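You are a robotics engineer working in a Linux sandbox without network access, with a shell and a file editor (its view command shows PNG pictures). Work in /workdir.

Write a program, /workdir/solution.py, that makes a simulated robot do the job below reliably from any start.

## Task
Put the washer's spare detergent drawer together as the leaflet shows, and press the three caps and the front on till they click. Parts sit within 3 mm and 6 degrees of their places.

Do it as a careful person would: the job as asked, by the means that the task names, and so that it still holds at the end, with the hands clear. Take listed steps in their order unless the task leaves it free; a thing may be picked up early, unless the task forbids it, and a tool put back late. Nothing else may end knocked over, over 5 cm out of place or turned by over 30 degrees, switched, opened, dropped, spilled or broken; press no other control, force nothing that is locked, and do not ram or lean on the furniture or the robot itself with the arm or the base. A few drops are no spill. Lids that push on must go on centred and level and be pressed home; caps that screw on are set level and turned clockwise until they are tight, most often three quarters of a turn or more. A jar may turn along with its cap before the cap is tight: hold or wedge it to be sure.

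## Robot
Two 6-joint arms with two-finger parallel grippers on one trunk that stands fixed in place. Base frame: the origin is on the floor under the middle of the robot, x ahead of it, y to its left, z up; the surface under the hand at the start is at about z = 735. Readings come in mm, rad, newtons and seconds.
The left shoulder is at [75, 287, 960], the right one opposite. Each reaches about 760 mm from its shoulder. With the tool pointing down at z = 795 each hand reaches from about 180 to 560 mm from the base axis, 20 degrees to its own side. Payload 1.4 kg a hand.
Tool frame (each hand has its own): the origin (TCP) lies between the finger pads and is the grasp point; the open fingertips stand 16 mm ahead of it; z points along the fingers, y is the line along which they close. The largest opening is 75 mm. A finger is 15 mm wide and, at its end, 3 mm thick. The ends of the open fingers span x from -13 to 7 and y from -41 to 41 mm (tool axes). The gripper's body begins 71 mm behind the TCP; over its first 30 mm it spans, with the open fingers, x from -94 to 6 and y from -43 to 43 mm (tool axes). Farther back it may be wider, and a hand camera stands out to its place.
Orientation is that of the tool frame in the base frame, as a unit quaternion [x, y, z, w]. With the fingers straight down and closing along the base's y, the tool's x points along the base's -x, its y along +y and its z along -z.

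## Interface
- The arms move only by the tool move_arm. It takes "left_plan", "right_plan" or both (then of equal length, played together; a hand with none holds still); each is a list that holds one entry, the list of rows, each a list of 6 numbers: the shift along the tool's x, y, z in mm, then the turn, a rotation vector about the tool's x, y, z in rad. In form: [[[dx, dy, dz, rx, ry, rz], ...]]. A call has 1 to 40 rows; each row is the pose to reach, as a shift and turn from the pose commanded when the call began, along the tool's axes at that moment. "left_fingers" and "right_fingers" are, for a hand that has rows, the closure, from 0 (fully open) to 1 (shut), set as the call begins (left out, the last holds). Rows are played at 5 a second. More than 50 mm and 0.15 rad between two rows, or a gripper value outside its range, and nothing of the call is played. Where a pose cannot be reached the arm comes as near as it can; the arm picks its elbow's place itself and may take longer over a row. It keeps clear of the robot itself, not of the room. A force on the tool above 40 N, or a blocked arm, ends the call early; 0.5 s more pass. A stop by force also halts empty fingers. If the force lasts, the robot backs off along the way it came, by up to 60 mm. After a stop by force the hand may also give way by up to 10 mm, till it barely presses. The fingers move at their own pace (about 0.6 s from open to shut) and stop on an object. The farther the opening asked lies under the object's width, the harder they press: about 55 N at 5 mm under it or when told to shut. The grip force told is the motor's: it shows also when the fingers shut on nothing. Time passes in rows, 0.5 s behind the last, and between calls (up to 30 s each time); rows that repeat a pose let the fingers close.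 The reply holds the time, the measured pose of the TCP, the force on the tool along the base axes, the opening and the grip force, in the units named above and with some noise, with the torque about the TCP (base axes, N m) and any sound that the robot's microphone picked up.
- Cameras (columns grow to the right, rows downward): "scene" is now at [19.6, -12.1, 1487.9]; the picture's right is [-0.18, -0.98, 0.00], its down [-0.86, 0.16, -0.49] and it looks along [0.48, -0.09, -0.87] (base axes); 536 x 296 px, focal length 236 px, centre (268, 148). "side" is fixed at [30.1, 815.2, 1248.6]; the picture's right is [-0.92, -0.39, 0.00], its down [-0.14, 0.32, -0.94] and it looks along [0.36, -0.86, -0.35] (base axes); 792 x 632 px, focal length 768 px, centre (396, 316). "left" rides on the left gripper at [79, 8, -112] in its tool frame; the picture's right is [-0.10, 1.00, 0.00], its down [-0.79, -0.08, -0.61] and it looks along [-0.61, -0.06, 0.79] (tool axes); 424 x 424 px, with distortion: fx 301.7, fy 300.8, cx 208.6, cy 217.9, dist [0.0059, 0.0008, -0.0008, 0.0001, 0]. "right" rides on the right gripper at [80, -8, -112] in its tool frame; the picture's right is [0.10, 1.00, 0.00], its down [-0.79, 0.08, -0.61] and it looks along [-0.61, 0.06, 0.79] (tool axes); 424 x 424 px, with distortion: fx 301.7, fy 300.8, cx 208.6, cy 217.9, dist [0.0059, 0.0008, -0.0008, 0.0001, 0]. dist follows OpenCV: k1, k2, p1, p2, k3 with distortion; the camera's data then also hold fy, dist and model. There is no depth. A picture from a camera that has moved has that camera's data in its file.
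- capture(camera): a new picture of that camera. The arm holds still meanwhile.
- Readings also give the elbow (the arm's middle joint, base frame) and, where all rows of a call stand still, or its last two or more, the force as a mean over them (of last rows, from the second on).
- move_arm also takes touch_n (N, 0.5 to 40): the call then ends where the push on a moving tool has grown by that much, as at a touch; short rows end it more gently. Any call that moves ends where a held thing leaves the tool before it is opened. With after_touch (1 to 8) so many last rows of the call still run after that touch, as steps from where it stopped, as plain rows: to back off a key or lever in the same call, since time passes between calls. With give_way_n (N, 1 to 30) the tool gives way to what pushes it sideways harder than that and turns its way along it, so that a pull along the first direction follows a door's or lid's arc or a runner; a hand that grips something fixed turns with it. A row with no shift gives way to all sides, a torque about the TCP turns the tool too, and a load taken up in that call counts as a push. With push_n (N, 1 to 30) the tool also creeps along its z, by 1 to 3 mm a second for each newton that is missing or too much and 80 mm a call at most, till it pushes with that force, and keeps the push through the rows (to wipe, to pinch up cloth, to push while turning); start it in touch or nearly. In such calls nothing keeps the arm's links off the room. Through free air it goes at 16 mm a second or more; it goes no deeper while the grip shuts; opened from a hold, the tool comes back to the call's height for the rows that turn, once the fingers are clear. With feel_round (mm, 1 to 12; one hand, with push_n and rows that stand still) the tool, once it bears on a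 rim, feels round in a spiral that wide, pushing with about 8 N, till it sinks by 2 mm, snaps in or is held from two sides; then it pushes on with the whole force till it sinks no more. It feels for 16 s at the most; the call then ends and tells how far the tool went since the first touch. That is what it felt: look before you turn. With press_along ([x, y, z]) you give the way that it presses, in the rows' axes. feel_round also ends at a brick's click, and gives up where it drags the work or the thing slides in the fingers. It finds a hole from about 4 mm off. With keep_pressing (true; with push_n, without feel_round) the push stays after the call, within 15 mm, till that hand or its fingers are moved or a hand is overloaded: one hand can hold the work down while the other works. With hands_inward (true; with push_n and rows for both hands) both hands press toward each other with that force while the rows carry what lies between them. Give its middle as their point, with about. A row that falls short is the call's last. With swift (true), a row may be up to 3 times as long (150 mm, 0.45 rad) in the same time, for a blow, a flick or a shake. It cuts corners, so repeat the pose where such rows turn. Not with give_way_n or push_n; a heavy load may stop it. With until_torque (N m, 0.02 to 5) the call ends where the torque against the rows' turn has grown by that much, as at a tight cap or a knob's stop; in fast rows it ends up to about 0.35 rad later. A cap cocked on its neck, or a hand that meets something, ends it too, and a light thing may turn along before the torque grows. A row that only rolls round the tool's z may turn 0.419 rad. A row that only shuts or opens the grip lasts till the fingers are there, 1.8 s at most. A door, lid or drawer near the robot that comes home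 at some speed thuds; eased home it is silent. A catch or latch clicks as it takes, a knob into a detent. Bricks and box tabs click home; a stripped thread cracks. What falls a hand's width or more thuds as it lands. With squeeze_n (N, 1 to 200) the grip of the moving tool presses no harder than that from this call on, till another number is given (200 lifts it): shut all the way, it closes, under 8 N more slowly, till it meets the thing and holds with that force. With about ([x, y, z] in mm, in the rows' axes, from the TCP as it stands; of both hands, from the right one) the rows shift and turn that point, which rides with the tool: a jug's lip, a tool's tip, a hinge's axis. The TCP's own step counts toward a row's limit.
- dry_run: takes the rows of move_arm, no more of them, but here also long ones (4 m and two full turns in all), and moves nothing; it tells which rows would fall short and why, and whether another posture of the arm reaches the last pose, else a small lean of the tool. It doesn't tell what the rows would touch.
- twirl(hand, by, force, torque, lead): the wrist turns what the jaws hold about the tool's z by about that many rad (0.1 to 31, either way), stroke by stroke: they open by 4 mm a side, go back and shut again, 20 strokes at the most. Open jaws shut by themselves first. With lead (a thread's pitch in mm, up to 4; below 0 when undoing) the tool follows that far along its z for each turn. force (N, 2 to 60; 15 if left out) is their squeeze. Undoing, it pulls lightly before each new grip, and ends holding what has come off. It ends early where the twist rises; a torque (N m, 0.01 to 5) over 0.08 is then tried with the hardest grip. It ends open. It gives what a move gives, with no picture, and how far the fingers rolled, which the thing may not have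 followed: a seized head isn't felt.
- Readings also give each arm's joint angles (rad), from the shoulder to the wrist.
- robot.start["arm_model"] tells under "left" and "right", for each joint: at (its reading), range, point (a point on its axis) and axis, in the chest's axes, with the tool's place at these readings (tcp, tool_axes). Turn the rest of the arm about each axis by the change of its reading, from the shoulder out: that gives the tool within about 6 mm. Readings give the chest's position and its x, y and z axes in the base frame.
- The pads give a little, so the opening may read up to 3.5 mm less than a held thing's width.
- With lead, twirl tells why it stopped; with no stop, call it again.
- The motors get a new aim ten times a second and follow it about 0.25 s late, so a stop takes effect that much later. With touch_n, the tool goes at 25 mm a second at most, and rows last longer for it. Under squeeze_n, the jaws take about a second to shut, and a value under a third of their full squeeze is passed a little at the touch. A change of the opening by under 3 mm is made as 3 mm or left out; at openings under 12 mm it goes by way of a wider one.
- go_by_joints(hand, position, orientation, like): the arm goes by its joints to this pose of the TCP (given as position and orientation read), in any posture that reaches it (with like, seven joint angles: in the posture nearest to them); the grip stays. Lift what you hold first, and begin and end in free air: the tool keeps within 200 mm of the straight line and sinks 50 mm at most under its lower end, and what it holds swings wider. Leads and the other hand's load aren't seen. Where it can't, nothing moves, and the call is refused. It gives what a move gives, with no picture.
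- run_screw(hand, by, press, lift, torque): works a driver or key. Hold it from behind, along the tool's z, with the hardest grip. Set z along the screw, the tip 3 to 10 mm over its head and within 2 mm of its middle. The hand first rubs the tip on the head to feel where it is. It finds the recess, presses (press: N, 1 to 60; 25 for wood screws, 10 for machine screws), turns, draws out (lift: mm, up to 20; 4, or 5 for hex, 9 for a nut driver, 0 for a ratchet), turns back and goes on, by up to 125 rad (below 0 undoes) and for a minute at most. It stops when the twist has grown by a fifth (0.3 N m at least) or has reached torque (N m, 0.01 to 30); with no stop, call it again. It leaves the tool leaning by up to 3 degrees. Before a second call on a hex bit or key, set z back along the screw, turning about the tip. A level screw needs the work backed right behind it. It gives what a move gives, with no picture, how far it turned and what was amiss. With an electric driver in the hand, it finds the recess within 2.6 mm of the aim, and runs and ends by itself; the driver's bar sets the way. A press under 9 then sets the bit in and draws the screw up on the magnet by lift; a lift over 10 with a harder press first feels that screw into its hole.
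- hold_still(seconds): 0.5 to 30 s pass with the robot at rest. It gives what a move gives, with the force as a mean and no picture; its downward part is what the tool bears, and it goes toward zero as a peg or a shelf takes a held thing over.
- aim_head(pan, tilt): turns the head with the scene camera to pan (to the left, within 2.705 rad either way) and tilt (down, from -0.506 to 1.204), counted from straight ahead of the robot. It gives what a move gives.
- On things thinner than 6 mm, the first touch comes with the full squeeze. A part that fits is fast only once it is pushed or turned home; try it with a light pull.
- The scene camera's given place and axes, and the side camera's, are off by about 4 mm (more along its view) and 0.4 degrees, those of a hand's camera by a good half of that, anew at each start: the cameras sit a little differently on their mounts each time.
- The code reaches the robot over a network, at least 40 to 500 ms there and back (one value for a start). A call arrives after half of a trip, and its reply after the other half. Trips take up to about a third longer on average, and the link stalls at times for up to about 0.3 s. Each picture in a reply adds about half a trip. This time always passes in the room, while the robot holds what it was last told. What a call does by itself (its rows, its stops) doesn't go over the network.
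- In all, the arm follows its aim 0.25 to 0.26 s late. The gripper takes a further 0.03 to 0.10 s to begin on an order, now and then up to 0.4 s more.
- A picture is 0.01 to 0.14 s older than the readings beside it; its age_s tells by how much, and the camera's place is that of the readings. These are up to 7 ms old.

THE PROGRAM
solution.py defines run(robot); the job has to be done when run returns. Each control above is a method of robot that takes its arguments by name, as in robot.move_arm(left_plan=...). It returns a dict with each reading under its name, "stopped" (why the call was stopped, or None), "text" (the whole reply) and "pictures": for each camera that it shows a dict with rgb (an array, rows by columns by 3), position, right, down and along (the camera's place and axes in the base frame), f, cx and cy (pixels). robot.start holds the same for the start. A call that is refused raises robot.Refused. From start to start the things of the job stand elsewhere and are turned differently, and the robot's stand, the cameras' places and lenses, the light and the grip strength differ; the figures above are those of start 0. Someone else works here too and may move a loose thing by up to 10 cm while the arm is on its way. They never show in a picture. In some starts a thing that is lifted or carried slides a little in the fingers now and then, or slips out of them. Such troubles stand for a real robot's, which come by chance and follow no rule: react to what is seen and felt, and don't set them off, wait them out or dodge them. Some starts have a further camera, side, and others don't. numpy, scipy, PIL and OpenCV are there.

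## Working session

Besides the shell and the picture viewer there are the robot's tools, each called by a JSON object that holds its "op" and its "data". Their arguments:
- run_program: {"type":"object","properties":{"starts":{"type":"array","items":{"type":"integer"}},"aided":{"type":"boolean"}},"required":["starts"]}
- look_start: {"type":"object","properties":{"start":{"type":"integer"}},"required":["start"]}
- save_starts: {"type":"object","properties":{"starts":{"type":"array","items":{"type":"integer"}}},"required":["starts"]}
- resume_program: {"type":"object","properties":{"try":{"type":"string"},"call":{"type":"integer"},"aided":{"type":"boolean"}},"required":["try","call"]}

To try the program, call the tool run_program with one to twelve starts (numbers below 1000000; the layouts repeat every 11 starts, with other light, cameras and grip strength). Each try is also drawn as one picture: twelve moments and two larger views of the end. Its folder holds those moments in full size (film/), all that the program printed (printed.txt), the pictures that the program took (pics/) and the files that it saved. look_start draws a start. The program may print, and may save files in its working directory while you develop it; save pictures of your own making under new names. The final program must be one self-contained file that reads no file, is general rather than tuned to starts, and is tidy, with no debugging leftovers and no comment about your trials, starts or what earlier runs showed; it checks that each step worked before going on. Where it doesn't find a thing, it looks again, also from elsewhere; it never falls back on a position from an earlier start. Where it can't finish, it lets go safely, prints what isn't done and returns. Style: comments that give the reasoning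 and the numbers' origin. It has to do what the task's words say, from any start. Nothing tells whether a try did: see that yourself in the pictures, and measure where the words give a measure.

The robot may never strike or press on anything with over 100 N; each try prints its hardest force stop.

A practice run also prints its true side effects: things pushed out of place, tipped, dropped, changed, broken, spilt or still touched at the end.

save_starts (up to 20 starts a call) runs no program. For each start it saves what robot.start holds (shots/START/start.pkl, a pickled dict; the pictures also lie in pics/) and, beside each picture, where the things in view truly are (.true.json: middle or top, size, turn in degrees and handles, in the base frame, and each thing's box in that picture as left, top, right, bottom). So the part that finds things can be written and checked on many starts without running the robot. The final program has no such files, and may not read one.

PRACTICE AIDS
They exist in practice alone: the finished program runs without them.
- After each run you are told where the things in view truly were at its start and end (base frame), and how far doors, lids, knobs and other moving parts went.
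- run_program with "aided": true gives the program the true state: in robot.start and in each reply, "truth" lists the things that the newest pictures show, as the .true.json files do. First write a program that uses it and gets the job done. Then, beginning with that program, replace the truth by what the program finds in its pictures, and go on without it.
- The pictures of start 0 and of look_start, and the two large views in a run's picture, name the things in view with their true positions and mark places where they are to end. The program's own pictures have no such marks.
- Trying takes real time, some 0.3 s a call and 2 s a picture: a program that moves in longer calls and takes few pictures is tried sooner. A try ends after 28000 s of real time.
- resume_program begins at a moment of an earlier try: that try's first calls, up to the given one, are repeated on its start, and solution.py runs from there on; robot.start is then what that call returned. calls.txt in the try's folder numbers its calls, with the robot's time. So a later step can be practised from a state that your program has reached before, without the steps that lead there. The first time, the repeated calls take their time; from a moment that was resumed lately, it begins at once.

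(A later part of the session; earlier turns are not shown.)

```bash
cd /workdir && cat dev/header.py src/10_geom.py src/20_shape.py src/25_parts.py
```

```text
# ---- development hooks (not in the final program)
import pickle, time, os, traceback
np.set_printoptions(suppress=True, linewidth=220, precision=2)
class DEV: n = 0; clock = 0.; calls = 0; truth = None; file = None; save = True; scene = None; t0 = time.time()
def LOG(*a):
    if DEV.file is None: DEV.file = open('log.txt' if DEV.save else '/dev/stdout', 'a')
    print('%3d %4.0f' % (DEV.calls, DEV.clock), *a, file=DEV.file, flush=True)
def REPLY(arm):
    r = arm.reply
    odd = [l for l in r['text'].split('\n') if l and not l.startswith(('clock', 'left_', 'right_', 'chest', 'head ', 'truth', 'stops so', 'left joints', 'right joints')) and 'stops so' not in l]
    if odd: LOG('      TEXT', ' | '.join(odd)[:200])
def FOLLOWED(sc, view, thing, score, guess, pose):
    if pose is None: LOG('      follow', thing.name, 'none'); return
    m = thing.shape.middle[None]
    LOG('      follow', thing.name, '%.2f' % score, 'jump %.1f %.1f' % (norm(carry(guess, m) - carry(pose, m)), norm(to_step(inverse(guess) @ pose)[3:]) / DEG))
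def paint(sc, view, k=2):
    im = cv2.resize(view.image.clip(0, 255).astype(np.uint8)[..., ::-1], None, fx=k, fy=k, interpolation=cv2.INTER_CUBIC)
    for t in sc.things:
        if not t.known: continue
        P, l, px, n, _ = view.edges(t.shape, inverse(view.camera.pose) @ t.pose, sc.company(view, t, t.pose))
        for p in px: cv2.circle(im, tuple(np.round(((p + 0.5) * k - 0.5) * 16).astype(int)), 9, (0, 0, 255) if t.colour != WOOD else (255, 0, 255), -1, cv2.LINE_AA, 4)
    return im
def SEEN(sc, view):
    DEV.scene, DEV.view = sc, view
    if DEV.save: cv2.imwrite('v%03d.jpg' % DEV.calls, paint(sc, view)[:620], [1, 80])
def SNAP(sc, arm, things, seek=False):
    if not DEV.save: return
    M = sc.belief.members; nodes = M + [sc.head.parent]
    ix = lambda n: None if n is None else [m is n for m in M].index(True)
    st = []
    for m in M:
        d = {k: v for k, v in vars(m).items() if k in ('local', 'known', 'sharp', 'done', 'snaps', 'error', 'heading', 'trim', 'grip', 'failures')}
        if isinstance(m, Arm): d['reply'] = {k: v for k, v in m.reply.items() if k not in ('pictures', 'truth', 'text')}; d['held'] = ix(m.held)
        else: d['parent'] = ix(m.parent)
        st.append(d)
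    with open('snap.pkl', 'ab') as f: pickle.dump((DEV.calls, arm.side, [ix(t) for t in things], st, sc.belief.covariance, sc.top.astype(np.float16), sc.room.astype(np.float16), sc.site, seek), f)
class Recorder:
    def __init__(s, robot):
        s.robot, s.Refused, s.start = robot, robot.Refused, robot.start
        s.f = open('rec.pkl', 'wb'); s.dump('start', {}, robot.start)
    def dump(s, name, args, r):
        r = dict(r)
        if r.get('pictures'): r['pictures'] = {k: {**p, 'rgb': cv2.imencode('.png', p['rgb'])[1]} for k, p in r['pictures'].items() if k != 'side'}
        pickle.dump((name, args, r), s.f); s.f.flush()
    def __getattr__(s, name):
        def call(**args):
            try: r = getattr(s.robot, name)(**args)
            except s.Refused as e:
                s.dump(name, args, dict(refused=str(e))); LOG('REFUSED', name, e); raise
            DEV.calls += 1; DEV.clock = r.get('clock', DEV.clock); s.dump(name, args, r)
            return r
        return call
import itertools
from collections import namedtuple
from functools import cached_property, lru_cache, partial

import cv2
import numpy as np
from numpy.lib.stride_tricks import sliding_window_view
from scipy.linalg import block_diag
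from scipy.spatial import ConvexHull
from scipy.spatial.transform import Rotation

cv2.setNumThreads(1)

# ---------------------------------------------------------------- geometry
# Poses are 4 x 4 matrices in mm; all helpers take stacks of them as well.

DEG = np.pi / 180
X, Y, Z = EYE = np.eye(3)
DOWN = np.diag([-1., 1., -1.])      # tool axes with the fingers straight down
norm = np.linalg.norm


def turn(v):
    """Rotation matrices of rotation vectors (Rodrigues' formula)."""
    v = np.asarray(v, float)
    a = norm(v, axis=-1)[..., None, None] / np.pi
    k = np.zeros(v.shape + (3,))
    k[..., (2, 0, 1), (1, 2, 0)] = v
    k[..., (1, 2, 0), (2, 0, 1)] = -v
    return EYE + np.sinc(a) * k + 0.5 * np.sinc(a / 2) ** 2 * k @ k


def rx(angle):
    return turn(np.multiply.outer(angle, EYE[0]))


def ry(angle):
    return turn(np.multiply.outer(angle, EYE[1]))


def rz(angle):
    return turn(np.multiply.outer(angle, EYE[2]))


def frame(axes=EYE, place=(0, 0, 0)):
    pose = np.zeros(np.broadcast_shapes(np.shape(axes)[:-2], np.shape(place)[:-1]) + (4, 4))
    pose[..., :3, :3], pose[..., :3, 3], pose[..., 3, 3] = axes, place, 1
    return pose


def shift(x=0., y=0., z=0.):
    return frame(place=(x, y, z))


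def inverse(pose):
    axes = np.swapaxes(pose[..., :3, :3], -1, -2)
    return frame(axes, -(axes @ pose[..., :3, 3:])[..., 0])


def carry(pose, points):
    """Points (n x 3) given in `pose`, expressed in its parent."""
    return points @ np.swapaxes(pose[..., :3, :3], -1, -2) + pose[..., None, :3, 3]


def to_pose(step):
    """Pose of a six-vector: shift, then rotation vector."""
    step = np.asarray(step, float)
    return frame(turn(step[..., 3:]), step[..., :3])


def to_step(pose):
    spin = Rotation.from_matrix(pose[..., :3, :3].reshape(-1, 3, 3)).as_rotvec()
    return np.concatenate([pose[..., :3, 3], spin.reshape(pose.shape[:-2] + (3,))], -1)


def adjoint(pose):
    """Maps a small step in `pose` to the same motion as a step in its parent."""
    out = np.kron(np.eye(2), pose[:3, :3])
    out[:3, 3:] = np.cross(pose[:3, 3], pose[:3, :3].T).T
    return out


def between(a, b, share):
    """Poses on the straight way from a to b."""
    return a @ to_pose(np.multiply.outer(share, to_step(inverse(a) @ b)))


def close(a, b, way, degrees):
    """Whether two poses differ by less than this many mm and degrees."""
    return norm(to_step(inverse(a) @ b) / np.repeat((way, degrees * DEG), 3)) < 1


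def unit(v):
    return v / np.maximum(norm(v, axis=-1, keepdims=True), 1e-9)


def align(a, b):
    """The smallest rotation that turns direction a into direction b."""
    axis = np.cross(a, b)
    return turn(unit(axis) * np.arctan2(norm(axis), np.dot(a, b)))


def grid(*axes):
    """All combinations of the given values, one array for each axis."""
    return [a.ravel() for a in np.meshgrid(*axes, indexing='ij')]


# ------------------------------------------------------------------ shapes

TABLE, WOOD, WHITE, GREY, GREEN, YELLOW, BLUE, PRINT = range(8)


def box(x0, x1, y0, y1, z0, z1):
    return np.transpose(grid((x0, x1), (y0, y1), (z0, z1))).astype(float)


def drum(radius, z0, z1):
    """An upright cylinder as a prism of 24 sides, true to 0.4 % of its radius."""
    angle, z = grid(np.arange(24) * 15 * DEG, (z0, z1))
    return np.c_[1.004 * radius * np.c_[np.cos(angle), np.sin(angle)], z]


def chamfered(x0, x1, y0, y1, z0, z1, c):
    """A box with its edges cut off at 45 degrees, to stand for a rounded one."""
    return np.vstack([box(*np.add((x0, x1, y0, y1, z0, z1), np.kron(c * (1 - axis), (1, -1))))
                      for axis in EYE])


class Shape:
    """A union of convex solids, given as (corners, colour), with points on its edges."""

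    def __init__(self, solids, spacing=3., creases=True):
        planes, marks = [], []
        for corners, _ in solids:
            hull = ConvexHull(corners)
            planes.append(np.unique(hull.equations.round(6), axis=0))
            for face, k in itertools.product(range(len(hull.simplices)), range(3)):
                other = hull.neighbors[face, k]
                n1, n2 = hull.equations[[face, other], :3]
                a, b = corners[np.delete(hull.simplices[face], k)]
                if other > face and n1 @ n2 < 0.9999 and norm(b - a) > 1:
                    count = max(1, round(norm(b - a) / spacing))
                    marks += [(a + (i + 0.5) / count * (b - a), (b - a) / count, n1, n2)
                              for i in range(count)]
        self.colours = np.array([colour for _, colour in solids])
        self.planes = np.vstack(planes).astype(np.float32)
        self.first = np.cumsum([0] + [len(p) for p in planes[:-1]])
        self.boxes = [((c.max(0) + c.min(0)) / 2, np.ptp(c, axis=0) / 2) for c, _ in solids]
        corners = np.vstack([c for c, _ in solids])
        self.corners = corners[ConvexHull(corners).vertices]
        self.middle = (corners.max(0) + corners.min(0)) / 2
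        self.half = np.ptp(corners, axis=0) / 2
        # An edge shows only where both of its faces lie open to the air.
        point, step, n1, n2 = np.swapaxes(marks, 0, 1)
        cosine = (n1 * n2).sum(1, keepdims=True)
        bare = ~(self.holds(point + 0.1 * (n1 + unit(cosine * n1 - n2)))
                 | self.holds(point + 0.1 * (n2 + unit(cosine * n2 - n1))))
        self.point, self.step, self.n1, self.n2 = point[bare], step[bare], n1[bare], n2[bare]
        self.sharp = (cosine[bare, 0] < 0.5) & creases

    def holds(self, points):
        depth = points @ self.planes[:, :3].T + self.planes[:, 3]
        return (np.maximum.reduceat(depth, self.first, axis=1) < 0).any(1)

    def hit(self, eye, rays):
        """Where each ray (of length 1) first enters a solid, and that solid's colour."""
        slope = rays.astype(np.float32) @ self.planes[:, :3].T + np.float32(1e-12)
        way = -(self.planes @ np.append(eye, 1).astype(np.float32)) / slope
        enter = np.maximum.reduceat(np.where(slope < 0, way, -np.inf), self.first, axis=1)
        leave = np.minimum.reduceat(np.where(slope > 0, way, np.inf), self.first, axis=1)
        enter[(leave < enter + 0.2) | (leave < 0)] = np.inf
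        return enter.min(1), self.colours[enter.argmin(1)]

    def outline(self, eye):
        """Numbers of the edge points in sight, and which of them lie on a rim, where one of the
        two faces is turned away. A round side shows only there."""
        rays = self.point - eye
        # A flat face seen at under 5 degrees mirrors what is behind it, and its far edges vanish.
        least = np.sin(5 * DEG) * self.sharp
        a, b = ((unit(rays) * normal).sum(1) < -least for normal in (self.n1, self.n2))
        seen = np.nonzero(np.where(self.sharp, a | b, a != b))[0]
        seen = seen[self.hit(eye, unit(rays[seen]))[0] > norm(rays[seen], axis=1) - 1]
        return seen, (a != b)[seen]


# The parts' sizes were measured by fitting these solids to hand-camera pictures.
# Each has its origin in the middle of its underside.

POCKETS = {GREEN: -81., YELLOW: -6., BLUE: 69.}     # x in the shell, told by the floor labels
SLOTS = -54.2, 30.
FLOOR = 3.


def shell_solids():
    walls = [(-120, 120, -62.5, 62.5, 0, FLOOR), (-119, 108, -1, 2, 1, 35)]
    walls += [(-120, 120, y, y + 3, 0, 35) for y in (-62.5, 59.5)]
    walls += [(x, x + 3, -62.5, 62.5, 0, 35) for x in (-120, 117)]
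    walls += [(x, x + 3, 1, 61, 1, 35) for x in (-45, 30, 105)]
    walls += [(x + side * 2.4, x + side * 4.4, y, y + 4.6, 1, 31.6)
              for x in SLOTS for side in (-1, 1) for y in (-60.5, -4.6)]
    labels = [(box(x - 30, x + 30, 8.75, 52.75, 1, 3.35), colour) for colour, x in POCKETS.items()]
    return [(box(*wall), WHITE) for wall in walls] + labels


def insert_solids(colour):
    solids = [box(-35.2, 35.2, -28, 28, 0, 3), drum(10, 1, 5.5), drum(4.5, 1, 38.8)]
    solids += [box(-35.2, 35.2, side * 25.2, side * 28, 0, 45.7) for side in (-1, 1)]
    solids += [box(side * 32.4, side * 35.2, -28, 28, 0, 45.7) for side in (-1, 1)]
    return [(solid, colour) for solid in solids]


def cap_solids(colour):
    """A tube with a white ring round it, and a head with a rounded rim."""
    head = np.vstack([drum(11.8, 38.5, 40.9), drum(10.8, 40.9, 41.8)])
    return [(drum(8.75, 0, 12.5), colour), (drum(8.6, 1, 38), WHITE), (drum(8.75, 14.1, 39), colour), (head, colour)]


def front_solids():
    """A plate with a bridge, a tongue that hangs from it and two cheeks; a stripe and the handle."""
    body = [(-3.8, 13.3, -71.8, 71.8, 0, 52.7), (-13.3, 13.3, -71.8, 71.8, 33, 52.7),
            (-13.3, -9.3, -52.4, 52.4, 19.5, 35)]
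    body += [(-13.3, 13.3, side * 64.2, side * 71.8, 0, 52.7) for side in (-1, 1)]
    return [(box(*part), WHITE) for part in body] + [
        (box(-4.1, 5.5, -60.3, 60.3, 52, 53), GREY), (chamfered(9, 20.7, -45, 45, 29.2, 38.8, 2), GREY)]


DIVIDER = [(box(-1.35, 1.35, -28.4, 28.4, 0, 31.7), GREY), (box(-1.35, 1.35, -14.7, 14.7, 1, 55.9), GREY)]
STAND = [(box(*part), WOOD) for side in (-1, 1) for part in (
    (side * 2.4, side * 7, -34.1, 34.1, 0, 11.5), (-7, 7, side * 29.3, side * 34.1, 0, 11.5))]
BOARD = [(box(-380, 380, -117.5, 117.5, 0, 9), WOOD)]
PEG = [(drum(4.5, 0, 12), WOOD)]
LEAFLET = [(box(0, 3, -215, 215, 0, 310), PRINT)]
```

```bash
cd /workdir && cat src/30_view.py src/40_belief.py
```

```text
# ---------------------------------------------------------------- pictures

# For each colour: mean, spread and correlations of log(red/green), log(blue/green) and
# log(green), sampled from the cameras' pictures under varied light.
PALETTE = np.array([
    [-.04, -.17, 5.24, .026, .031, .15, -.3, -.1, .6], [.13, -.28, 5.30, .05, .065, .17, -.8, -.8, .6],
    [.06, -.10, 5.29, .033, .048, .20, -.7, -.5, .6], [.11, -.15, 4.75, .045, .05, .22, -.7, -.5, .4],
    [-.48, -.51, 4.80, .18, .12, .35, .8, .3, .3], [.22, -1.11, 5.0, .075, .31, .33, -.66, -.84, .36],
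    [-.34, .32, 4.65, .13, .105, .33, -.86, .5, -.7]]).reshape(-1, 3, 3)
ALIKE = np.eye(PRINT + 1, PRINT, dtype=np.float32)
ALIKE[PRINT, WHITE:] = 1                            # the leaflet's pictures have all the parts' colours
ALIKE[WHITE, GREY] = ALIKE[GREY, WHITE] = 0.5       # white in shadow looks like grey in full light
BEARINGS = 10               # edge directions that the search tells apart
SCATTER = np.outer(np.arange(400), (0.754878, 0.569840)) % 1    # spread evenly over a square


def camera_pose(picture):
    axes = np.transpose([picture['right'], picture['down'], picture['along']])
    return frame(Rotation.from_matrix(axes).as_matrix(), picture['position'])


def blur(image, sigma):
    return cv2.GaussianBlur(image, (0, 0), sigma)


class View:
    """One picture with its lens. `free` marks the pixels that the robot doesn't cover.

    Poses are in the camera's frame; `others` are (shape, pose) of things that may hide one.
    """

    def __init__(self, picture, camera=None):
        self.camera = camera
        self.focal = np.array([picture['f'], picture.get('fy', picture['f'])])
        self.centre = np.array([picture['cx'], picture['cy']]) - 0.5
        self.lens = picture.get('dist', np.zeros(5))
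        self.image = blur(picture['rgb'].astype(np.float32), 0.5)
        self.size = np.array(self.image.shape[1::-1])
        self.free = np.ones(self.image.shape[:2], np.uint8)

    def project(self, points):
        """Pixels of points (OpenCV's lens model)."""
        k1, k2, p1, p2 = self.lens[:4]
        flat = np.clip(points[..., :2] / np.maximum(points[..., 2:], 1), -3, 3)
        r2 = (flat * flat).sum(-1, keepdims=True)
        flat = flat * (1 + k1 * r2 + k2 * r2 * r2 + 2 * flat @ [[p2], [p1]]) + r2 * [p2, p1]
        return flat * self.focal + self.centre

    def ray(self, pixels):
        rays = np.insert((pixels - self.centre) / self.focal, 2, 1, axis=-1)
        rays[..., :2] += (pixels - self.project(rays)) / self.focal
        return unit(rays)

    def read(self, image, pixels):
        u, v = np.moveaxis(np.clip(pixels, 0, self.size - 1).round().astype(int), -1, 0)
        return image[..., v, u]

    def shows(self, pixels):
        return ((pixels > 3) & (pixels < self.size - 4)).all(-1) & (self.read(self.free, pixels) > 0)

    def silhouette(self, corners, pose):
        mask = np.zeros_like(self.free)
        outline = cv2.convexHull(self.project(carry(pose, corners)).round().astype(np.int32))
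        return cv2.fillConvexPoly(mask, outline, 1)

    @cached_property
    def colours(self):
        """For each colour, the chance that a pixel has it (Student's t, 5 degrees of freedom)."""
        logs = np.log(self.image + 20) @ np.float32([[1, 0, 0], [-1, -1, 1], [0, 1, 0]])
        chances = []
        for mean, spread, (a, b, c) in PALETTE:
            root = np.linalg.cholesky(np.outer(spread, spread) * [[1, a, b], [a, 1, c], [b, c, 1]])
            far = (logs - np.float32(mean)) @ np.float32(np.linalg.inv(root).T)
            chances.append((1 + (far * far).sum(-1) / 5) ** -4 / np.float32(root.diagonal().prod()))
        # The added 1 stands for all colours that aren't in the palette.
        return np.array(chances) / (sum(chances) + 1) * self.free

    @cached_property
    def contours(self):
        """For each direction, how much of an edge (0 to 1) runs by a pixel."""
        du, dv = (cv2.Sobel(self.image, -1, *order, scale=1 / 8) for order in ((1, 0), (0, 1)))
        uu, uv, vv = (du * du).sum(-1), (du * dv).sum(-1), (dv * dv).sum(-1)
        maps = []
        for angle in np.arange(BEARINGS) * np.pi / BEARINGS:
            c, s = float(np.cos(angle)), float(np.sin(angle))
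            across = np.abs(c * c * uu + 2 * c * s * uv + s * s * vv)
            clean = np.sqrt(across) - 1.5 * np.sqrt(np.abs(uu + vv - across))
            maps.append(blur(np.clip(clean / 12, 0, 1) * self.free, 0.8))
        return np.array(maps)

    def unhidden(self, points, others):
        clear = np.ones(len(points), bool)
        for other, where in others:
            way = other.hit(inverse(where)[:3, 3], unit(points) @ where[:3, :3])[0]
            clear &= way > norm(points, axis=1) - 3
        return clear

    def edges(self, shape, pose, others=()):
        """Points, lengths, pixels and picture normals of the shape's edges in sight, and for
        each 1 or -1 if its normal points out of or into the shape, 0 at a crease."""
        seen, rim = shape.outline(inverse(pose)[:3, 3])
        points = carry(pose, shape.point[seen])
        pixels = self.project(points)
        along = self.project(points + unit(shape.step[seen]) @ pose[:3, :3].T) - pixels
        # An edge that points at the camera has no direction in the picture.
        keep = self.shows(pixels) & (norm(along, axis=1) * points[:, 2] > 0.3 * self.focal[0])
        keep[keep] = self.unhidden(points[keep], others)
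        normals = unit(along[keep])[:, ::-1] * (-1, 1)
        seen, pixels = seen[keep], pixels[keep]
        beside = self.project(carry(pose, (shape.point + shape.n1 + shape.n2)[seen])) - pixels
        outward = np.sign((beside * normals).sum(1)) * rim[keep]
        return shape.point[seen], norm(shape.step[seen], axis=1), pixels, normals, outward

    def faces(self, shape, pose, others=()):
        """Pixels spread over the shape's faces in sight, their colours, and the share of it that
        shows; 25000 pixels count as the whole."""
        outline = self.project(carry(pose, shape.corners))
        framed = np.clip(outline, 0, self.size)
        pixels = framed.min(0) + SCATTER * np.ptp(framed, axis=0)
        rays = self.ray(pixels)
        way, colours = shape.hit(inverse(pose)[:3, 3], rays @ pose[:3, :3])
        keep = np.isfinite(way) & self.shows(pixels)
        keep[keep] = self.unhidden(rays[keep] * way[keep, None], others)
        area = keep.mean() * np.ptp(framed, axis=0).prod()
        whole = np.isfinite(way).mean() * np.ptp(outline, axis=0).prod()
        return pixels[keep], colours[keep], area / np.clip(whole, 1, 25000)

    def agreement(self, shape, pose, others=(), colours=None):
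        """How well (0 to 1) the picture has the shape's colours where the shape would be."""
        pixels, wanted, _ = self.faces(shape, pose, others)
        chances = self.read(self.colours if colours is None else colours, pixels)
        return (chances.T * ALIKE[wanted]).sum() / max(len(pixels), 1)

    def marking(self, shape, pose, others=()):
        """How plainly (0 to 1) the shape's grey is darker than its white; a third darker is plain."""
        pixels, wanted, _ = self.faces(shape, pose, others)
        white, grey = (self.read(self.image[..., 1], pixels[wanted == colour]) for colour in (WHITE, GREY))
        if min(len(white), len(grey)) < 3:
            return 0.4
        return np.clip(3 * (np.median(white) + 20) / (np.median(grey) + 20) - 3, 0, 1)

    def slide(self, shape, poses, reach, others=(), colours=None):
        """Slides each pose over the picture, by up to `reach` pixels, to where its colours
        and edges suit best. Gives (score, pose), the best first."""
        stride = 1 + reach // 20
        reach -= reach % stride
        colours = np.tensordot(ALIKE, self.colours if colours is None else colours, 1)
        maps = np.pad(np.concatenate([colours, self.contours]), ((0, 0), (reach, reach), (reach, reach)))
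        windows = sliding_window_view(maps, (2 * reach + 1,) * 2, (1, 2))[..., ::stride, ::stride]
        found = []
        for pose in poses:
            rims, normals = self.edges(shape, pose, others)[2:4]
            pixels, wanted, _ = self.faces(shape, pose, others)
            if min(len(rims), len(pixels)) < 6:
                continue
            bearings = np.round(np.arctan2(*normals.T[::-1]) / np.pi * BEARINGS).astype(int) % BEARINGS
            score = sum(windows[(layers, *spots.round().astype(int).T[::-1])].mean(0)
                        for layers, spots in ((wanted, pixels), (len(ALIKE) + bearings, rims)))
            move = np.array(np.unravel_index(score.argmax(), score.shape))[::-1] * stride - reach
            # Turned about the camera, a shape keeps its looks.
            swing = align(self.ray(pixels.mean(0)), self.ray(pixels.mean(0) + move))
            found.append((score.max(), frame(swing) @ pose))
        return sorted(found, key=lambda entry: -entry[0])

    def match(self, pixels, normals, reach):
        """The nearest strong edge across each point: its offset in pixels and a weight."""
        steps = np.arange(-reach - 1.5, reach + 1.6, 0.5)
        lines = pixels[:, None] + steps[:, None] * normals[:, None]
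        profile = 0
        for aside in (-1, 0, 1):
            where = (lines + aside * normals[:, None, ::-1] * (1, -1)).astype(np.float32)
            profile += cv2.remap(self.image, where, None, cv2.INTER_CUBIC,
                                 borderMode=cv2.BORDER_REPLICATE) / 3
        slope = norm(profile[:, 2:] - profile[:, :-2], axis=2)
        before, here, after = slope[:, :-2], slope[:, 1:-1], slope[:, 2:]
        # Grain gives slopes of up to 4 levels a pixel; 20 is a plain edge.
        strength = np.where((here > before) & (here >= after) & (here > 4), np.minimum(here / 20, 1), 0)
        offset = steps[2:-2] + 0.25 * (before - after) / np.minimum(before - 2 * here + after, -1e-6)
        best = (strength * np.exp(-0.5 * (steps[2:-2] / (0.6 * reach)) ** 2)).argmax(1)
        rows = np.arange(len(best))
        return np.where(strength[rows, best] > 0, offset[rows, best], 0), strength[rows, best]

    def fit(self, shape, pose, guess, spread, others=(), reaches=(4, 3, 2, 2)):
        """Pulls a shape's edges onto the picture's, held by `guess` with covariance `spread`.

        Gives the pose, the share of edges that match and the edges' information matrix.
        """
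        # Blur makes thin things look up to half a pixel stouter, which mustn't pass for nearness;
        # so the swelling of the outline is a seventh unknown.
        hold, swell = block_diag(np.linalg.inv(spread), 1 / 0.4 ** 2), 0.
        for reach in reaches:
            points, lengths, pixels, normals, outward = self.edges(shape, pose, others)
            if len(points) < 6:
                return guess, 0., np.zeros((6, 6))
            offset, strength = self.match(pixels, normals, reach)
            target = pixels + offset[:, None] * normals
            for _ in range(3):
                seen = carry(pose, points)
                miss = ((self.project(seen) - target) * normals).sum(1) + swell * outward
                pull = np.c_[normals, -(normals * seen[:, :2]).sum(1) / seen[:, 2]]
                pull = pull * self.focal[0] / seen[:, 2:] @ pose[:3, :3]
                slope = np.c_[pull, np.cross(points, pull), outward]
                # Neighbours err alike: 6 pixels of edge count as one reading good to 0.6.
                weight = (strength * np.minimum(lengths * self.focal[0] / seen[:, 2] / 6, 1)
                          / 0.6 ** 2 / (1 + (miss / (0.3 * reach)) ** 2))
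                information = slope.T @ (slope * weight[:, None])
                astray = np.append(to_step(inverse(guess) @ pose), swell)
                step = -np.linalg.solve(information + hold, slope.T @ (weight * miss) + hold @ astray)
                pose, swell = pose @ to_pose(step[:6]), swell + step[6]
        information = (information - np.outer(information[6], information[6]) / (information + hold)[6, 6])[:6, :6]
        self.swell = swell  # DEV
        # A long thing's short ends alone tell how far along it lies, so rare directions count more.
        lengths = lengths / np.sqrt((normals @ normals.T) ** 4 @ lengths)
        share = (strength * np.exp(-0.5 * (miss / 0.7) ** 2)) @ lengths / lengths.sum()
        return pose, share, information


# ------------------------------------------------------------------ belief

def spreads(shifts, degrees):
    """Standard deviations of a pose, from mm and degrees."""
    return np.r_[np.ones(3) * shifts, np.ones(3) * degrees * DEG]


class Belief:
    """One Kalman filter over the errors of the arms and cameras and the poses of the things.

    The readings are off by up to 2 cm and 7 degrees and the fits leave under 1 mm, so
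    everything is aimed by what the cameras see; the filter carries that from look to look.
    """

    def __init__(self):
        self.covariance = np.zeros((0, 0))
        self.members = []

    def enrol(self, member, spread):
        first = len(self.covariance)
        self.covariance = block_diag(self.covariance, np.diag(spread ** 2))
        self.members.append(member)
        return np.arange(first, first + len(spread))

    def loosen(self, entries, covariance, afresh=False):
        if afresh:
            self.covariance[entries] = self.covariance[:, entries] = 0
        self.covariance[np.ix_(entries, entries)] += covariance

    def learn(self, slope, spread, step, information):
        """Takes in a fit that moved a pose by `step` from its forecast (covariance `spread`)."""
        gain = self.covariance @ slope.T @ np.linalg.inv(spread)
        left = np.linalg.inv(information + np.linalg.inv(spread))
        self.covariance -= gain @ (spread - left) @ gain.T
        self.covariance = (self.covariance + self.covariance.T) / 2
        for member in self.members:
            member.correct(gain[member.entries] @ step)


class Node:
    """A pose that rides on a parent: an arm, another node, or None for the room."""

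    def __init__(self, belief, parent=None, local=frame(), spread=np.zeros(6)):
        self.belief, self.parent, self.local = belief, parent, local
        self.entries = belief.enrol(self, spread)

    @property
    def pose(self):
        return self.parent.pose @ self.local if self.parent else self.local

    def slope(self):
        """How a small step of this pose depends on the filter's entries."""
        own = np.eye(len(self.belief.covariance))[self.entries]
        return own + adjoint(inverse(self.local)) @ self.parent.slope() if self.parent else own

    def correct(self, step):
        self.local = self.local @ to_pose(step)

    def seen_from(self, other):
        """This pose in another's frame, and its slope."""
        if other is None:
            return self.pose, self.slope()
        pose = inverse(other.pose) @ self.pose
        return pose, self.slope() - adjoint(inverse(pose)) @ other.slope()

    def attach(self, parent, symmetry=frame()):
        """Goes over to another parent, or to other axes of a symmetric thing, without moving."""
        pose, slope = self.seen_from(parent)
        change = np.eye(slope.shape[1])
        change[self.entries] = adjoint(inverse(symmetry)) @ slope
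        self.belief.covariance = change @ self.belief.covariance @ change.T
        self.parent, self.local = parent, pose @ symmetry

    def noise(self, spread, local=None):
        """Covariance of this pose for spreads given along the parent's axes. What rides on an
        arm pivots about the TCP, anything else about its own origin."""
        local = self.local if local is None else local
        change = adjoint(inverse(local if isinstance(self.parent, Arm) else frame(local[:3, :3])))
        return change @ np.diag(spread ** 2) @ change.T

    def loosen(self, spread):
        self.belief.loosen(self.entries, self.noise(spread))

    def put(self, parent, local, spread):
        self.parent, self.local = parent, local
        self.belief.loosen(self.entries, self.noise(spread), afresh=True)
```

```bash
cd /workdir && cat src/50_arm.py
```

```text
# -------------------------------------------------------------------- arms
# Joints: azimuth, shoulder, elbow, wrist pitch, wrist side, roll. The lengths (mm) are
# those of robot.start['arm_model'].

UPPER_ARM, FOREARM, WRIST, BEND = 264., 252.24, 74., 0.24017
TCP = np.array([44., 0, 166.2])                 # from the wrist's centre, in the tool's axes
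HIGH = np.array([0, 0, 1.75, 1.25, 0, 0])       # hand drawn in, 26 cm over the table
STIFFNESS = np.array([80., 80, 80, 10, 10, 10]) * 1000      # N mm / rad, from presses on the table
APPROACH = np.array([0.5, 1, 0.6, -1.5, 0.5, 0.5])      # how the joints turn in a fine approach: about straight down
FULL_WIDTH = 75.

# A finger's cuts along the tool's z: (z, least x, thickness), from its outline in the pictures.
FINGER = np.array([(16, -6.2, 2.7), (-10.5, -27, 7.5), (-34, -50, 17.3), (-60, -95, 28)])


class Trouble(Exception):
    """A step didn't go as planned."""


class Blocked(Trouble):
    """No grip on a part leads anywhere."""

    def __init__(self, part):
        super().__init__(f'the {part.name} can\'t be gripped')
        self.part = part


def finger_solids(width):
    solids = []
    for side in (-1, 1):
        cuts = [box(x, 5.5, side * width / 2, side * (width / 2 + thick), z, z)[::2] for z, x, thick in FINGER]
        solids += [(np.vstack(pair), GREY) for pair in zip(cuts, cuts[1:])]
    return solids


def densify(way):
    """Joint angles along a way, at most 3 degrees apart."""
    parts = [np.linspace(a, b, 2 + int(np.abs(b - a).max() / (3 * DEG)))[1:] for a, b in zip(way, way[1:])]
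    return np.vstack([way[0], *parts])


def link_angles(q):
    """How far the upper arm, the forearm and the wrist lean from upright."""
    return np.cumsum(q[..., 1:4], -1) - (0, BEND, 0)


def weight_torque(q):
    """Torque of the arm's weight on each joint (N m), for links of 1.5, 1.0 and 0.9 kg."""
    lean = link_angles(q)
    torque = np.zeros(q.shape)
    torque[..., 3:0:-1] = np.cumsum((np.sin(lean) * (7.9, 4.5, 1.4))[..., ::-1], -1)
    torque[..., 4] = -0.5 * np.sin(q[..., 4]) * np.cos(lean[..., 2])
    return torque


def friction(q):
    """How far each joint trails its command while it moves (measured in free moves)."""
    return ((0.28, 0.37, 0.7, 0.55, 0.75, 0.65) + np.abs(weight_torque(q)) * (0, 0.1, 0.05, 0.3, 0.2, 0)) * DEG


class Arm:
    """An arm's kinematics, its errors and its plain moves.

    The errors are five sets of six: joint offsets, sag under weight, a shift and turn of
    the hand along the room's axes, gear play, and what each move adds by chance. Their
    spreads come from comparing readings with pictures of the shell from many sides.
    """
    OFFSET, SAG, DRIFT, PLAY, CHANCE = np.arange(30).reshape(5, 6)
    SPREAD = np.r_[np.array([.6, 1.2, .9, 2.2, 1, 2.4, 0, .1, .1, .1, .1, 0]) * DEG,
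                   spreads((6, 3, 4), (.7, .4, .4)), np.full(6, .08 * DEG), np.full(6, .04 * DEG)]

    def __init__(self, robot, side, belief):
        self.robot, self.side, self.belief = robot, side, belief
        left = side == 'left'
        self.base = np.array([60, 300 if left else -300, 960.])
        self.signs = np.array([-1, 1, 1, 1, 1, -1] if left else [1, 1, 1, 1, -1, 1])
        self.limits = np.sort(self.from_readings(np.transpose(robot.start['arm_model'][side]['range'])), 0)
        self.parking = HIGH + (85 * DEG * np.sign(self.base[1]), 0, 0, 0, 0, 0)
        self.reply = robot.start
        self.command = self.read_pose()
        self.heading = np.zeros(6)      # the way that each joint moved last
        self.trim = np.zeros(6)         # what the last fine approach needed beyond friction()
        self.error = np.zeros(30)
        self.error[self.PLAY[0]] = -0.15 * DEG
        self.entries = belief.enrol(self, self.SPREAD)
        mount = inverse(self.command) @ camera_pose(robot.start['pictures'][side])
        self.camera = Node(belief, self, mount, spreads(2.5, 0.25))
        self.aim = None                 # the command that ended the last fine approach
        self.held = self.grip = None    # the part in the fingers and the number of the grip on it
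        self.snapped = False            # whether a snap was heard since this was last cleared

    def from_readings(self, angles):
        """The third of the seven readings is a dummy; the side joint reads 90 degrees when straight."""
        return (np.delete(angles, 2, -1) - (0, 0, 0, 0, np.pi / 2, 0)) * self.signs

    def read_pose(self):
        axes = Rotation.from_quat(self.reply[self.side + '_orientation']).as_matrix()
        return frame(axes, self.reply[self.side + '_position'])

    @property
    def q(self):
        return self.from_readings(self.reply[self.side + '_joint angles'])

    @property
    def width(self):
        return self.reply[self.side + '_width']

    @property
    def holding(self):
        """Empty fingers shut to 0; the thinnest part keeps them over 2 mm apart."""
        return self.held is not None and self.width > max(1.2, self.held.grips[self.grip].width - 4)

    def forward(self, q):
        """The tool's pose as it is read at these joint angles."""
        lean = link_angles(q)
        out = 20 + np.sin(lean) @ (UPPER_ARM, FOREARM, WRIST)
        up = np.cos(lean) @ (UPPER_ARM, FOREARM, WRIST)
        axes = rz(q[..., 0]) @ ry(lean[..., 2] - np.pi) @ rx(q[..., 4]) @ DOWN @ rz(q[..., 5])
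        wrist = np.stack([out * np.cos(q[..., 0]), out * np.sin(q[..., 0]), up], -1)
        return frame(axes, self.base + wrist + axes @ TCP)

    def backward(self, pose):
        """Joint angles that read as this pose; out of reach, the elbow comes out straight."""
        x, y, z = np.moveaxis(pose[..., :3, 3] - pose[..., :3, :3] @ TCP - self.base, -1, 0)
        azimuth = np.arctan2(y, x)
        axes = rz(-azimuth) @ pose[..., :3, :3]
        lean = np.arctan2(axes[..., 0, 2], axes[..., 2, 2]) % (2 * np.pi)
        out, up = np.hypot(x, y) - 20 - WRIST * np.sin(lean), z - WRIST * np.cos(lean)
        cosine = (out ** 2 + up ** 2 - UPPER_ARM ** 2 - FOREARM ** 2) / (2 * UPPER_ARM * FOREARM)
        knee = np.arccos(np.clip(cosine, -1, 1))
        shoulder = np.arctan2(out, up) - np.arctan2(FOREARM * np.sin(knee), UPPER_ARM + FOREARM * np.cos(knee))
        return np.stack([azimuth, shoulder, knee + BEND, lean - shoulder - knee - BEND,
                         np.arcsin(np.clip(axes[..., 1, 2], -1, 1)),
                         np.arctan2(axes[..., 1, 0], axes[..., 1, 1])], -1)

    def slack(self, q):
        """The angle left to the nearest joint limit, or to an elbow that is nearly straight."""
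        to_limits = np.minimum(q - self.limits[0], self.limits[1] - q).min(-1)
        return np.minimum(to_limits, q[..., 2] - BEND - 0.3)

    def joint_error(self, q, error):
        return (error[..., self.OFFSET] + error[..., self.SAG] * weight_torque(q)
                + error[..., self.PLAY] * self.heading + error[..., self.CHANCE])

    def true_pose(self, q, error=None):
        error = self.error if error is None else error
        pose, drift = self.forward(q + self.joint_error(q, error)), error[..., self.DRIFT]
        return frame(turn(drift[..., 3:]) @ pose[..., :3, :3], pose[..., :3, 3] + drift[..., :3])

    def solve(self, pose):
        """The readings at which the tool truly has this pose."""
        drift = self.error[self.DRIFT]
        q = self.backward(frame(turn(-drift[3:]) @ pose[..., :3, :3], pose[..., :3, 3] - drift[:3]))
        return q - self.joint_error(q - self.joint_error(q, self.error), self.error)

    @property
    def pose(self):
        return self.true_pose(self.q)

    def slope(self):
        slope = np.zeros((6, len(self.belief.covariance)))
        nudged = self.true_pose(self.q, self.error + 1e-5 * np.eye(30))
        slope[:, self.entries] = to_step(inverse(self.pose) @ nudged).T / 1e-5
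        return slope

    def correct(self, step):
        self.error = self.error + step

    def note(self, reply):
        """Takes new readings. The error model fits only nearby: it loses 1 mm in 20 degrees."""
        before, self.reply = self.q, reply
        self.snapped |= any(sound in str(reply.get('heard')) for sound in ('snap', 'click'))
        change = self.q - before
        moved = np.abs(change) > 0.25 * DEG
        self.error[self.CHANCE[moved]] = 0
        self.belief.loosen(self.entries[self.CHANCE[moved]], np.diag(self.SPREAD[self.CHANCE[moved]] ** 2), True)
        self.belief.loosen(self.entries[self.DRIFT], np.diag(spreads(1, 0.15) ** 2) * norm(change) / (20 * DEG))
        self.heading = np.where(moved, np.sign(change), self.heading)

    def play(self, rows, width=None, **options):
        """Commands these joint angles one after the other."""
        goals = self.forward(np.clip(rows, self.limits[0] + DEG, self.limits[1] - DEG))
        poses = []
        for a, b in zip([self.command, *goals], goals):
            # A row may be 50 mm and 0.15 rad long.
            step = to_step(inverse(a) @ b)
            count = 1 + int(max(norm(step[:3]) / 48, norm(step[3:]) / 0.145))
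            poses += list(between(a, b, np.arange(1, count + 1) / count))
        if width is not None:
            options[self.side + '_fingers'] = float(np.clip(1 - width / FULL_WIDTH, 0, 1))
        for first in range(0, len(poses), 40):
            part = np.array(poses[first:first + 40])
            plan = to_step(inverse(self.command) @ part).round(5).tolist()
            self.note(self.robot.move_arm(**{self.side + '_plan': [plan]}, **options))
            self.command = part[-1]
            REPLY(self)  # DEV
            if self.reply['stopped'] or 'out of reach' in self.reply['text']:
                reason = self.reply['stopped'] or 'out of reach'
                self.reset_command()
                raise Trouble(f'the {self.side} arm halted: {reason}')
            if self.held and not self.holding:
                raise Trouble(f'the {self.held.name} slipped out of the fingers')

    def reset_command(self):
        """After a halt the command is unknown; going by joints to the present pose sets it anew."""
        self.command = self.read_pose()
        try:
            self.note(self.robot.go_by_joints(
                hand=self.side, position=self.command[:3, 3].tolist(), like=self.reply[self.side + '_joint angles'],
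                orientation=Rotation.from_matrix(self.command[:3, :3]).as_quat().tolist()))
        except self.robot.Refused:
            pass

    def bend(self, q, force, point):
        """What to add to the joints' commands for a downward force at this point of the tool."""
        heights = carry(self.forward(q[..., None, :] + 1e-5 * np.eye(7, 6)), point[None])[..., 0, 2]
        return force * (heights[..., 6:] - heights[..., :6]) / 1e-5 / STIFFNESS

    def carrying(self, q):
        """Commands that keep the joints at these angles under the held thing's weight."""
        if not self.held:
            return q
        return q - self.bend(q, self.held.weight, carry(self.held.local, self.held.shape.middle[None])[0])

    def move(self, way, width=None, speed=40.):
        """Goes through these joint angles at `speed` mm a row, leading each joint by its friction."""
        way = densify([self.q, *way])
        poses = self.forward(way)
        steps = to_step(inverse(poses[:-1]) @ poses[1:])
        # 0.003 rad of turn count as one mm of way.
        length = np.cumsum(np.r_[0, np.maximum(norm(steps[:, :3], axis=1), norm(steps[:, 3:], axis=1) / 0.003)])
        count = 2 + int(length[-1] / speed)
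        share = np.convolve(np.ones(count) / count, (0.3, 0.4, 0.2, 0.1)).cumsum()      # eased in and out
        rows = np.transpose([np.interp(share * length[-1], length, joint) for joint in way.T])
        lead = friction(rows) * np.clip(np.diff(rows, axis=0, prepend=way[:1]) / (0.05 * DEG), -1, 1)
        lead[-3:] = lead[-4]
        rows = self.carrying(rows)
        self.play([*(rows + lead), rows[-1] + lead[-1], rows[-1]], width)

    def line(self, *poses, speed=15.):
        """Goes straight from pose to pose."""
        legs = [between(a, b, np.linspace(0, 1, 6)[1:]) for a, b in zip([self.pose, *poses], poses)]
        self.move(self.solve(np.concatenate(legs)), speed=speed)

    def settle(self, pose, point, within, tries=2):
        """Brings `point` of the tool to its place in `pose`, coming from 2 cm higher up.

        Friction leaves a joint anywhere within a degree of its command, but the same slow
        approach repeats to about 0.5 mm, so it is repeated with what it lacked added.
        """
        for attempt in range(tries):
            goal = self.carrying(self.solve(pose))
            lead = friction(goal) * np.sign(APPROACH) + self.trim
            back = np.outer(0.6 ** np.arange(8), -2.4 * DEG * APPROACH)
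            first = goal + back[0] - friction(goal) * np.sign(APPROACH)
            self.aim = goal + lead
            self.play([(self.q + first) / 2, first, first, *(goal + back[1:] + lead), self.aim, self.aim])
            lacking = self.solve(pose) - self.q
            self.trim = np.clip(self.trim + 0.6 * np.clip(lacking, -DEG, DEG), -2 * DEG, 2 * DEG)
            miss = carry(self.pose, point[None])[0] - carry(pose, point[None])[0]
            LOG('   settle', miss.round(2), (lacking / DEG).round(2), (self.trim / DEG).round(2))  # DEV
            if np.abs(miss * (1, 1, 0.3)).max() < within and np.abs(lacking).max() < 0.6 * DEG:
                break

    def descend(self, depth):
        """Goes on from a fine approach, straight down, with the command that served there."""
        line = frame(place=np.outer((0, 0.2, 0.4, 0.6, 0.8, 1, 1), -Z * depth)) @ self.pose
        goals = self.solve(line)
        self.play(self.aim + goals[1:] - goals[0])

    def relax(self, width=None, **options):
        """Takes the command back to where the arm is, and sets the fingers."""
        self.play([self.q] * (2 if width is None else 7), width, **options)

    def press(self, start, way, strongest):
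        """From a touch at `start`, presses the fingertips straight down till something snaps.

        The wrist is soft, so each joint is commanded ahead by the bend that the force gives it.
        The force grows by 2.5 N only while nothing yields, lest the arm shoot forward like a
        spring; once the tips have gone all the `way`, 8 N more are enough.
        """
        force, depth, tips = 4., 0., Z * FINGER[0, 0]
        while force <= strongest and not self.snapped:
            q = self.solve(shift(z=-depth - 2) @ start)
            self.play([q + self.bend(q, force - 1, tips), q + self.bend(q, force, tips)])
            before, depth = depth, max(depth, start[2, 3] - self.pose[2, 3])
            LOG('   press', force, (to_step(inverse(start) @ self.pose) / spreads(1, 1)).round(1), self.reply[self.side + '_wrist_force'], self.snapped)  # DEV
            if depth > way:
                strongest = min(strongest, force + 8)
            if depth < before + 1:
                force += 2.5
            if depth > min(way, 30) + 8:
                break
        q = self.solve(shift(z=-depth) @ start)
        self.play([q + self.bend(q, share * force, tips) for share in (0.6, 0.3, 0.1, 0)])
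```

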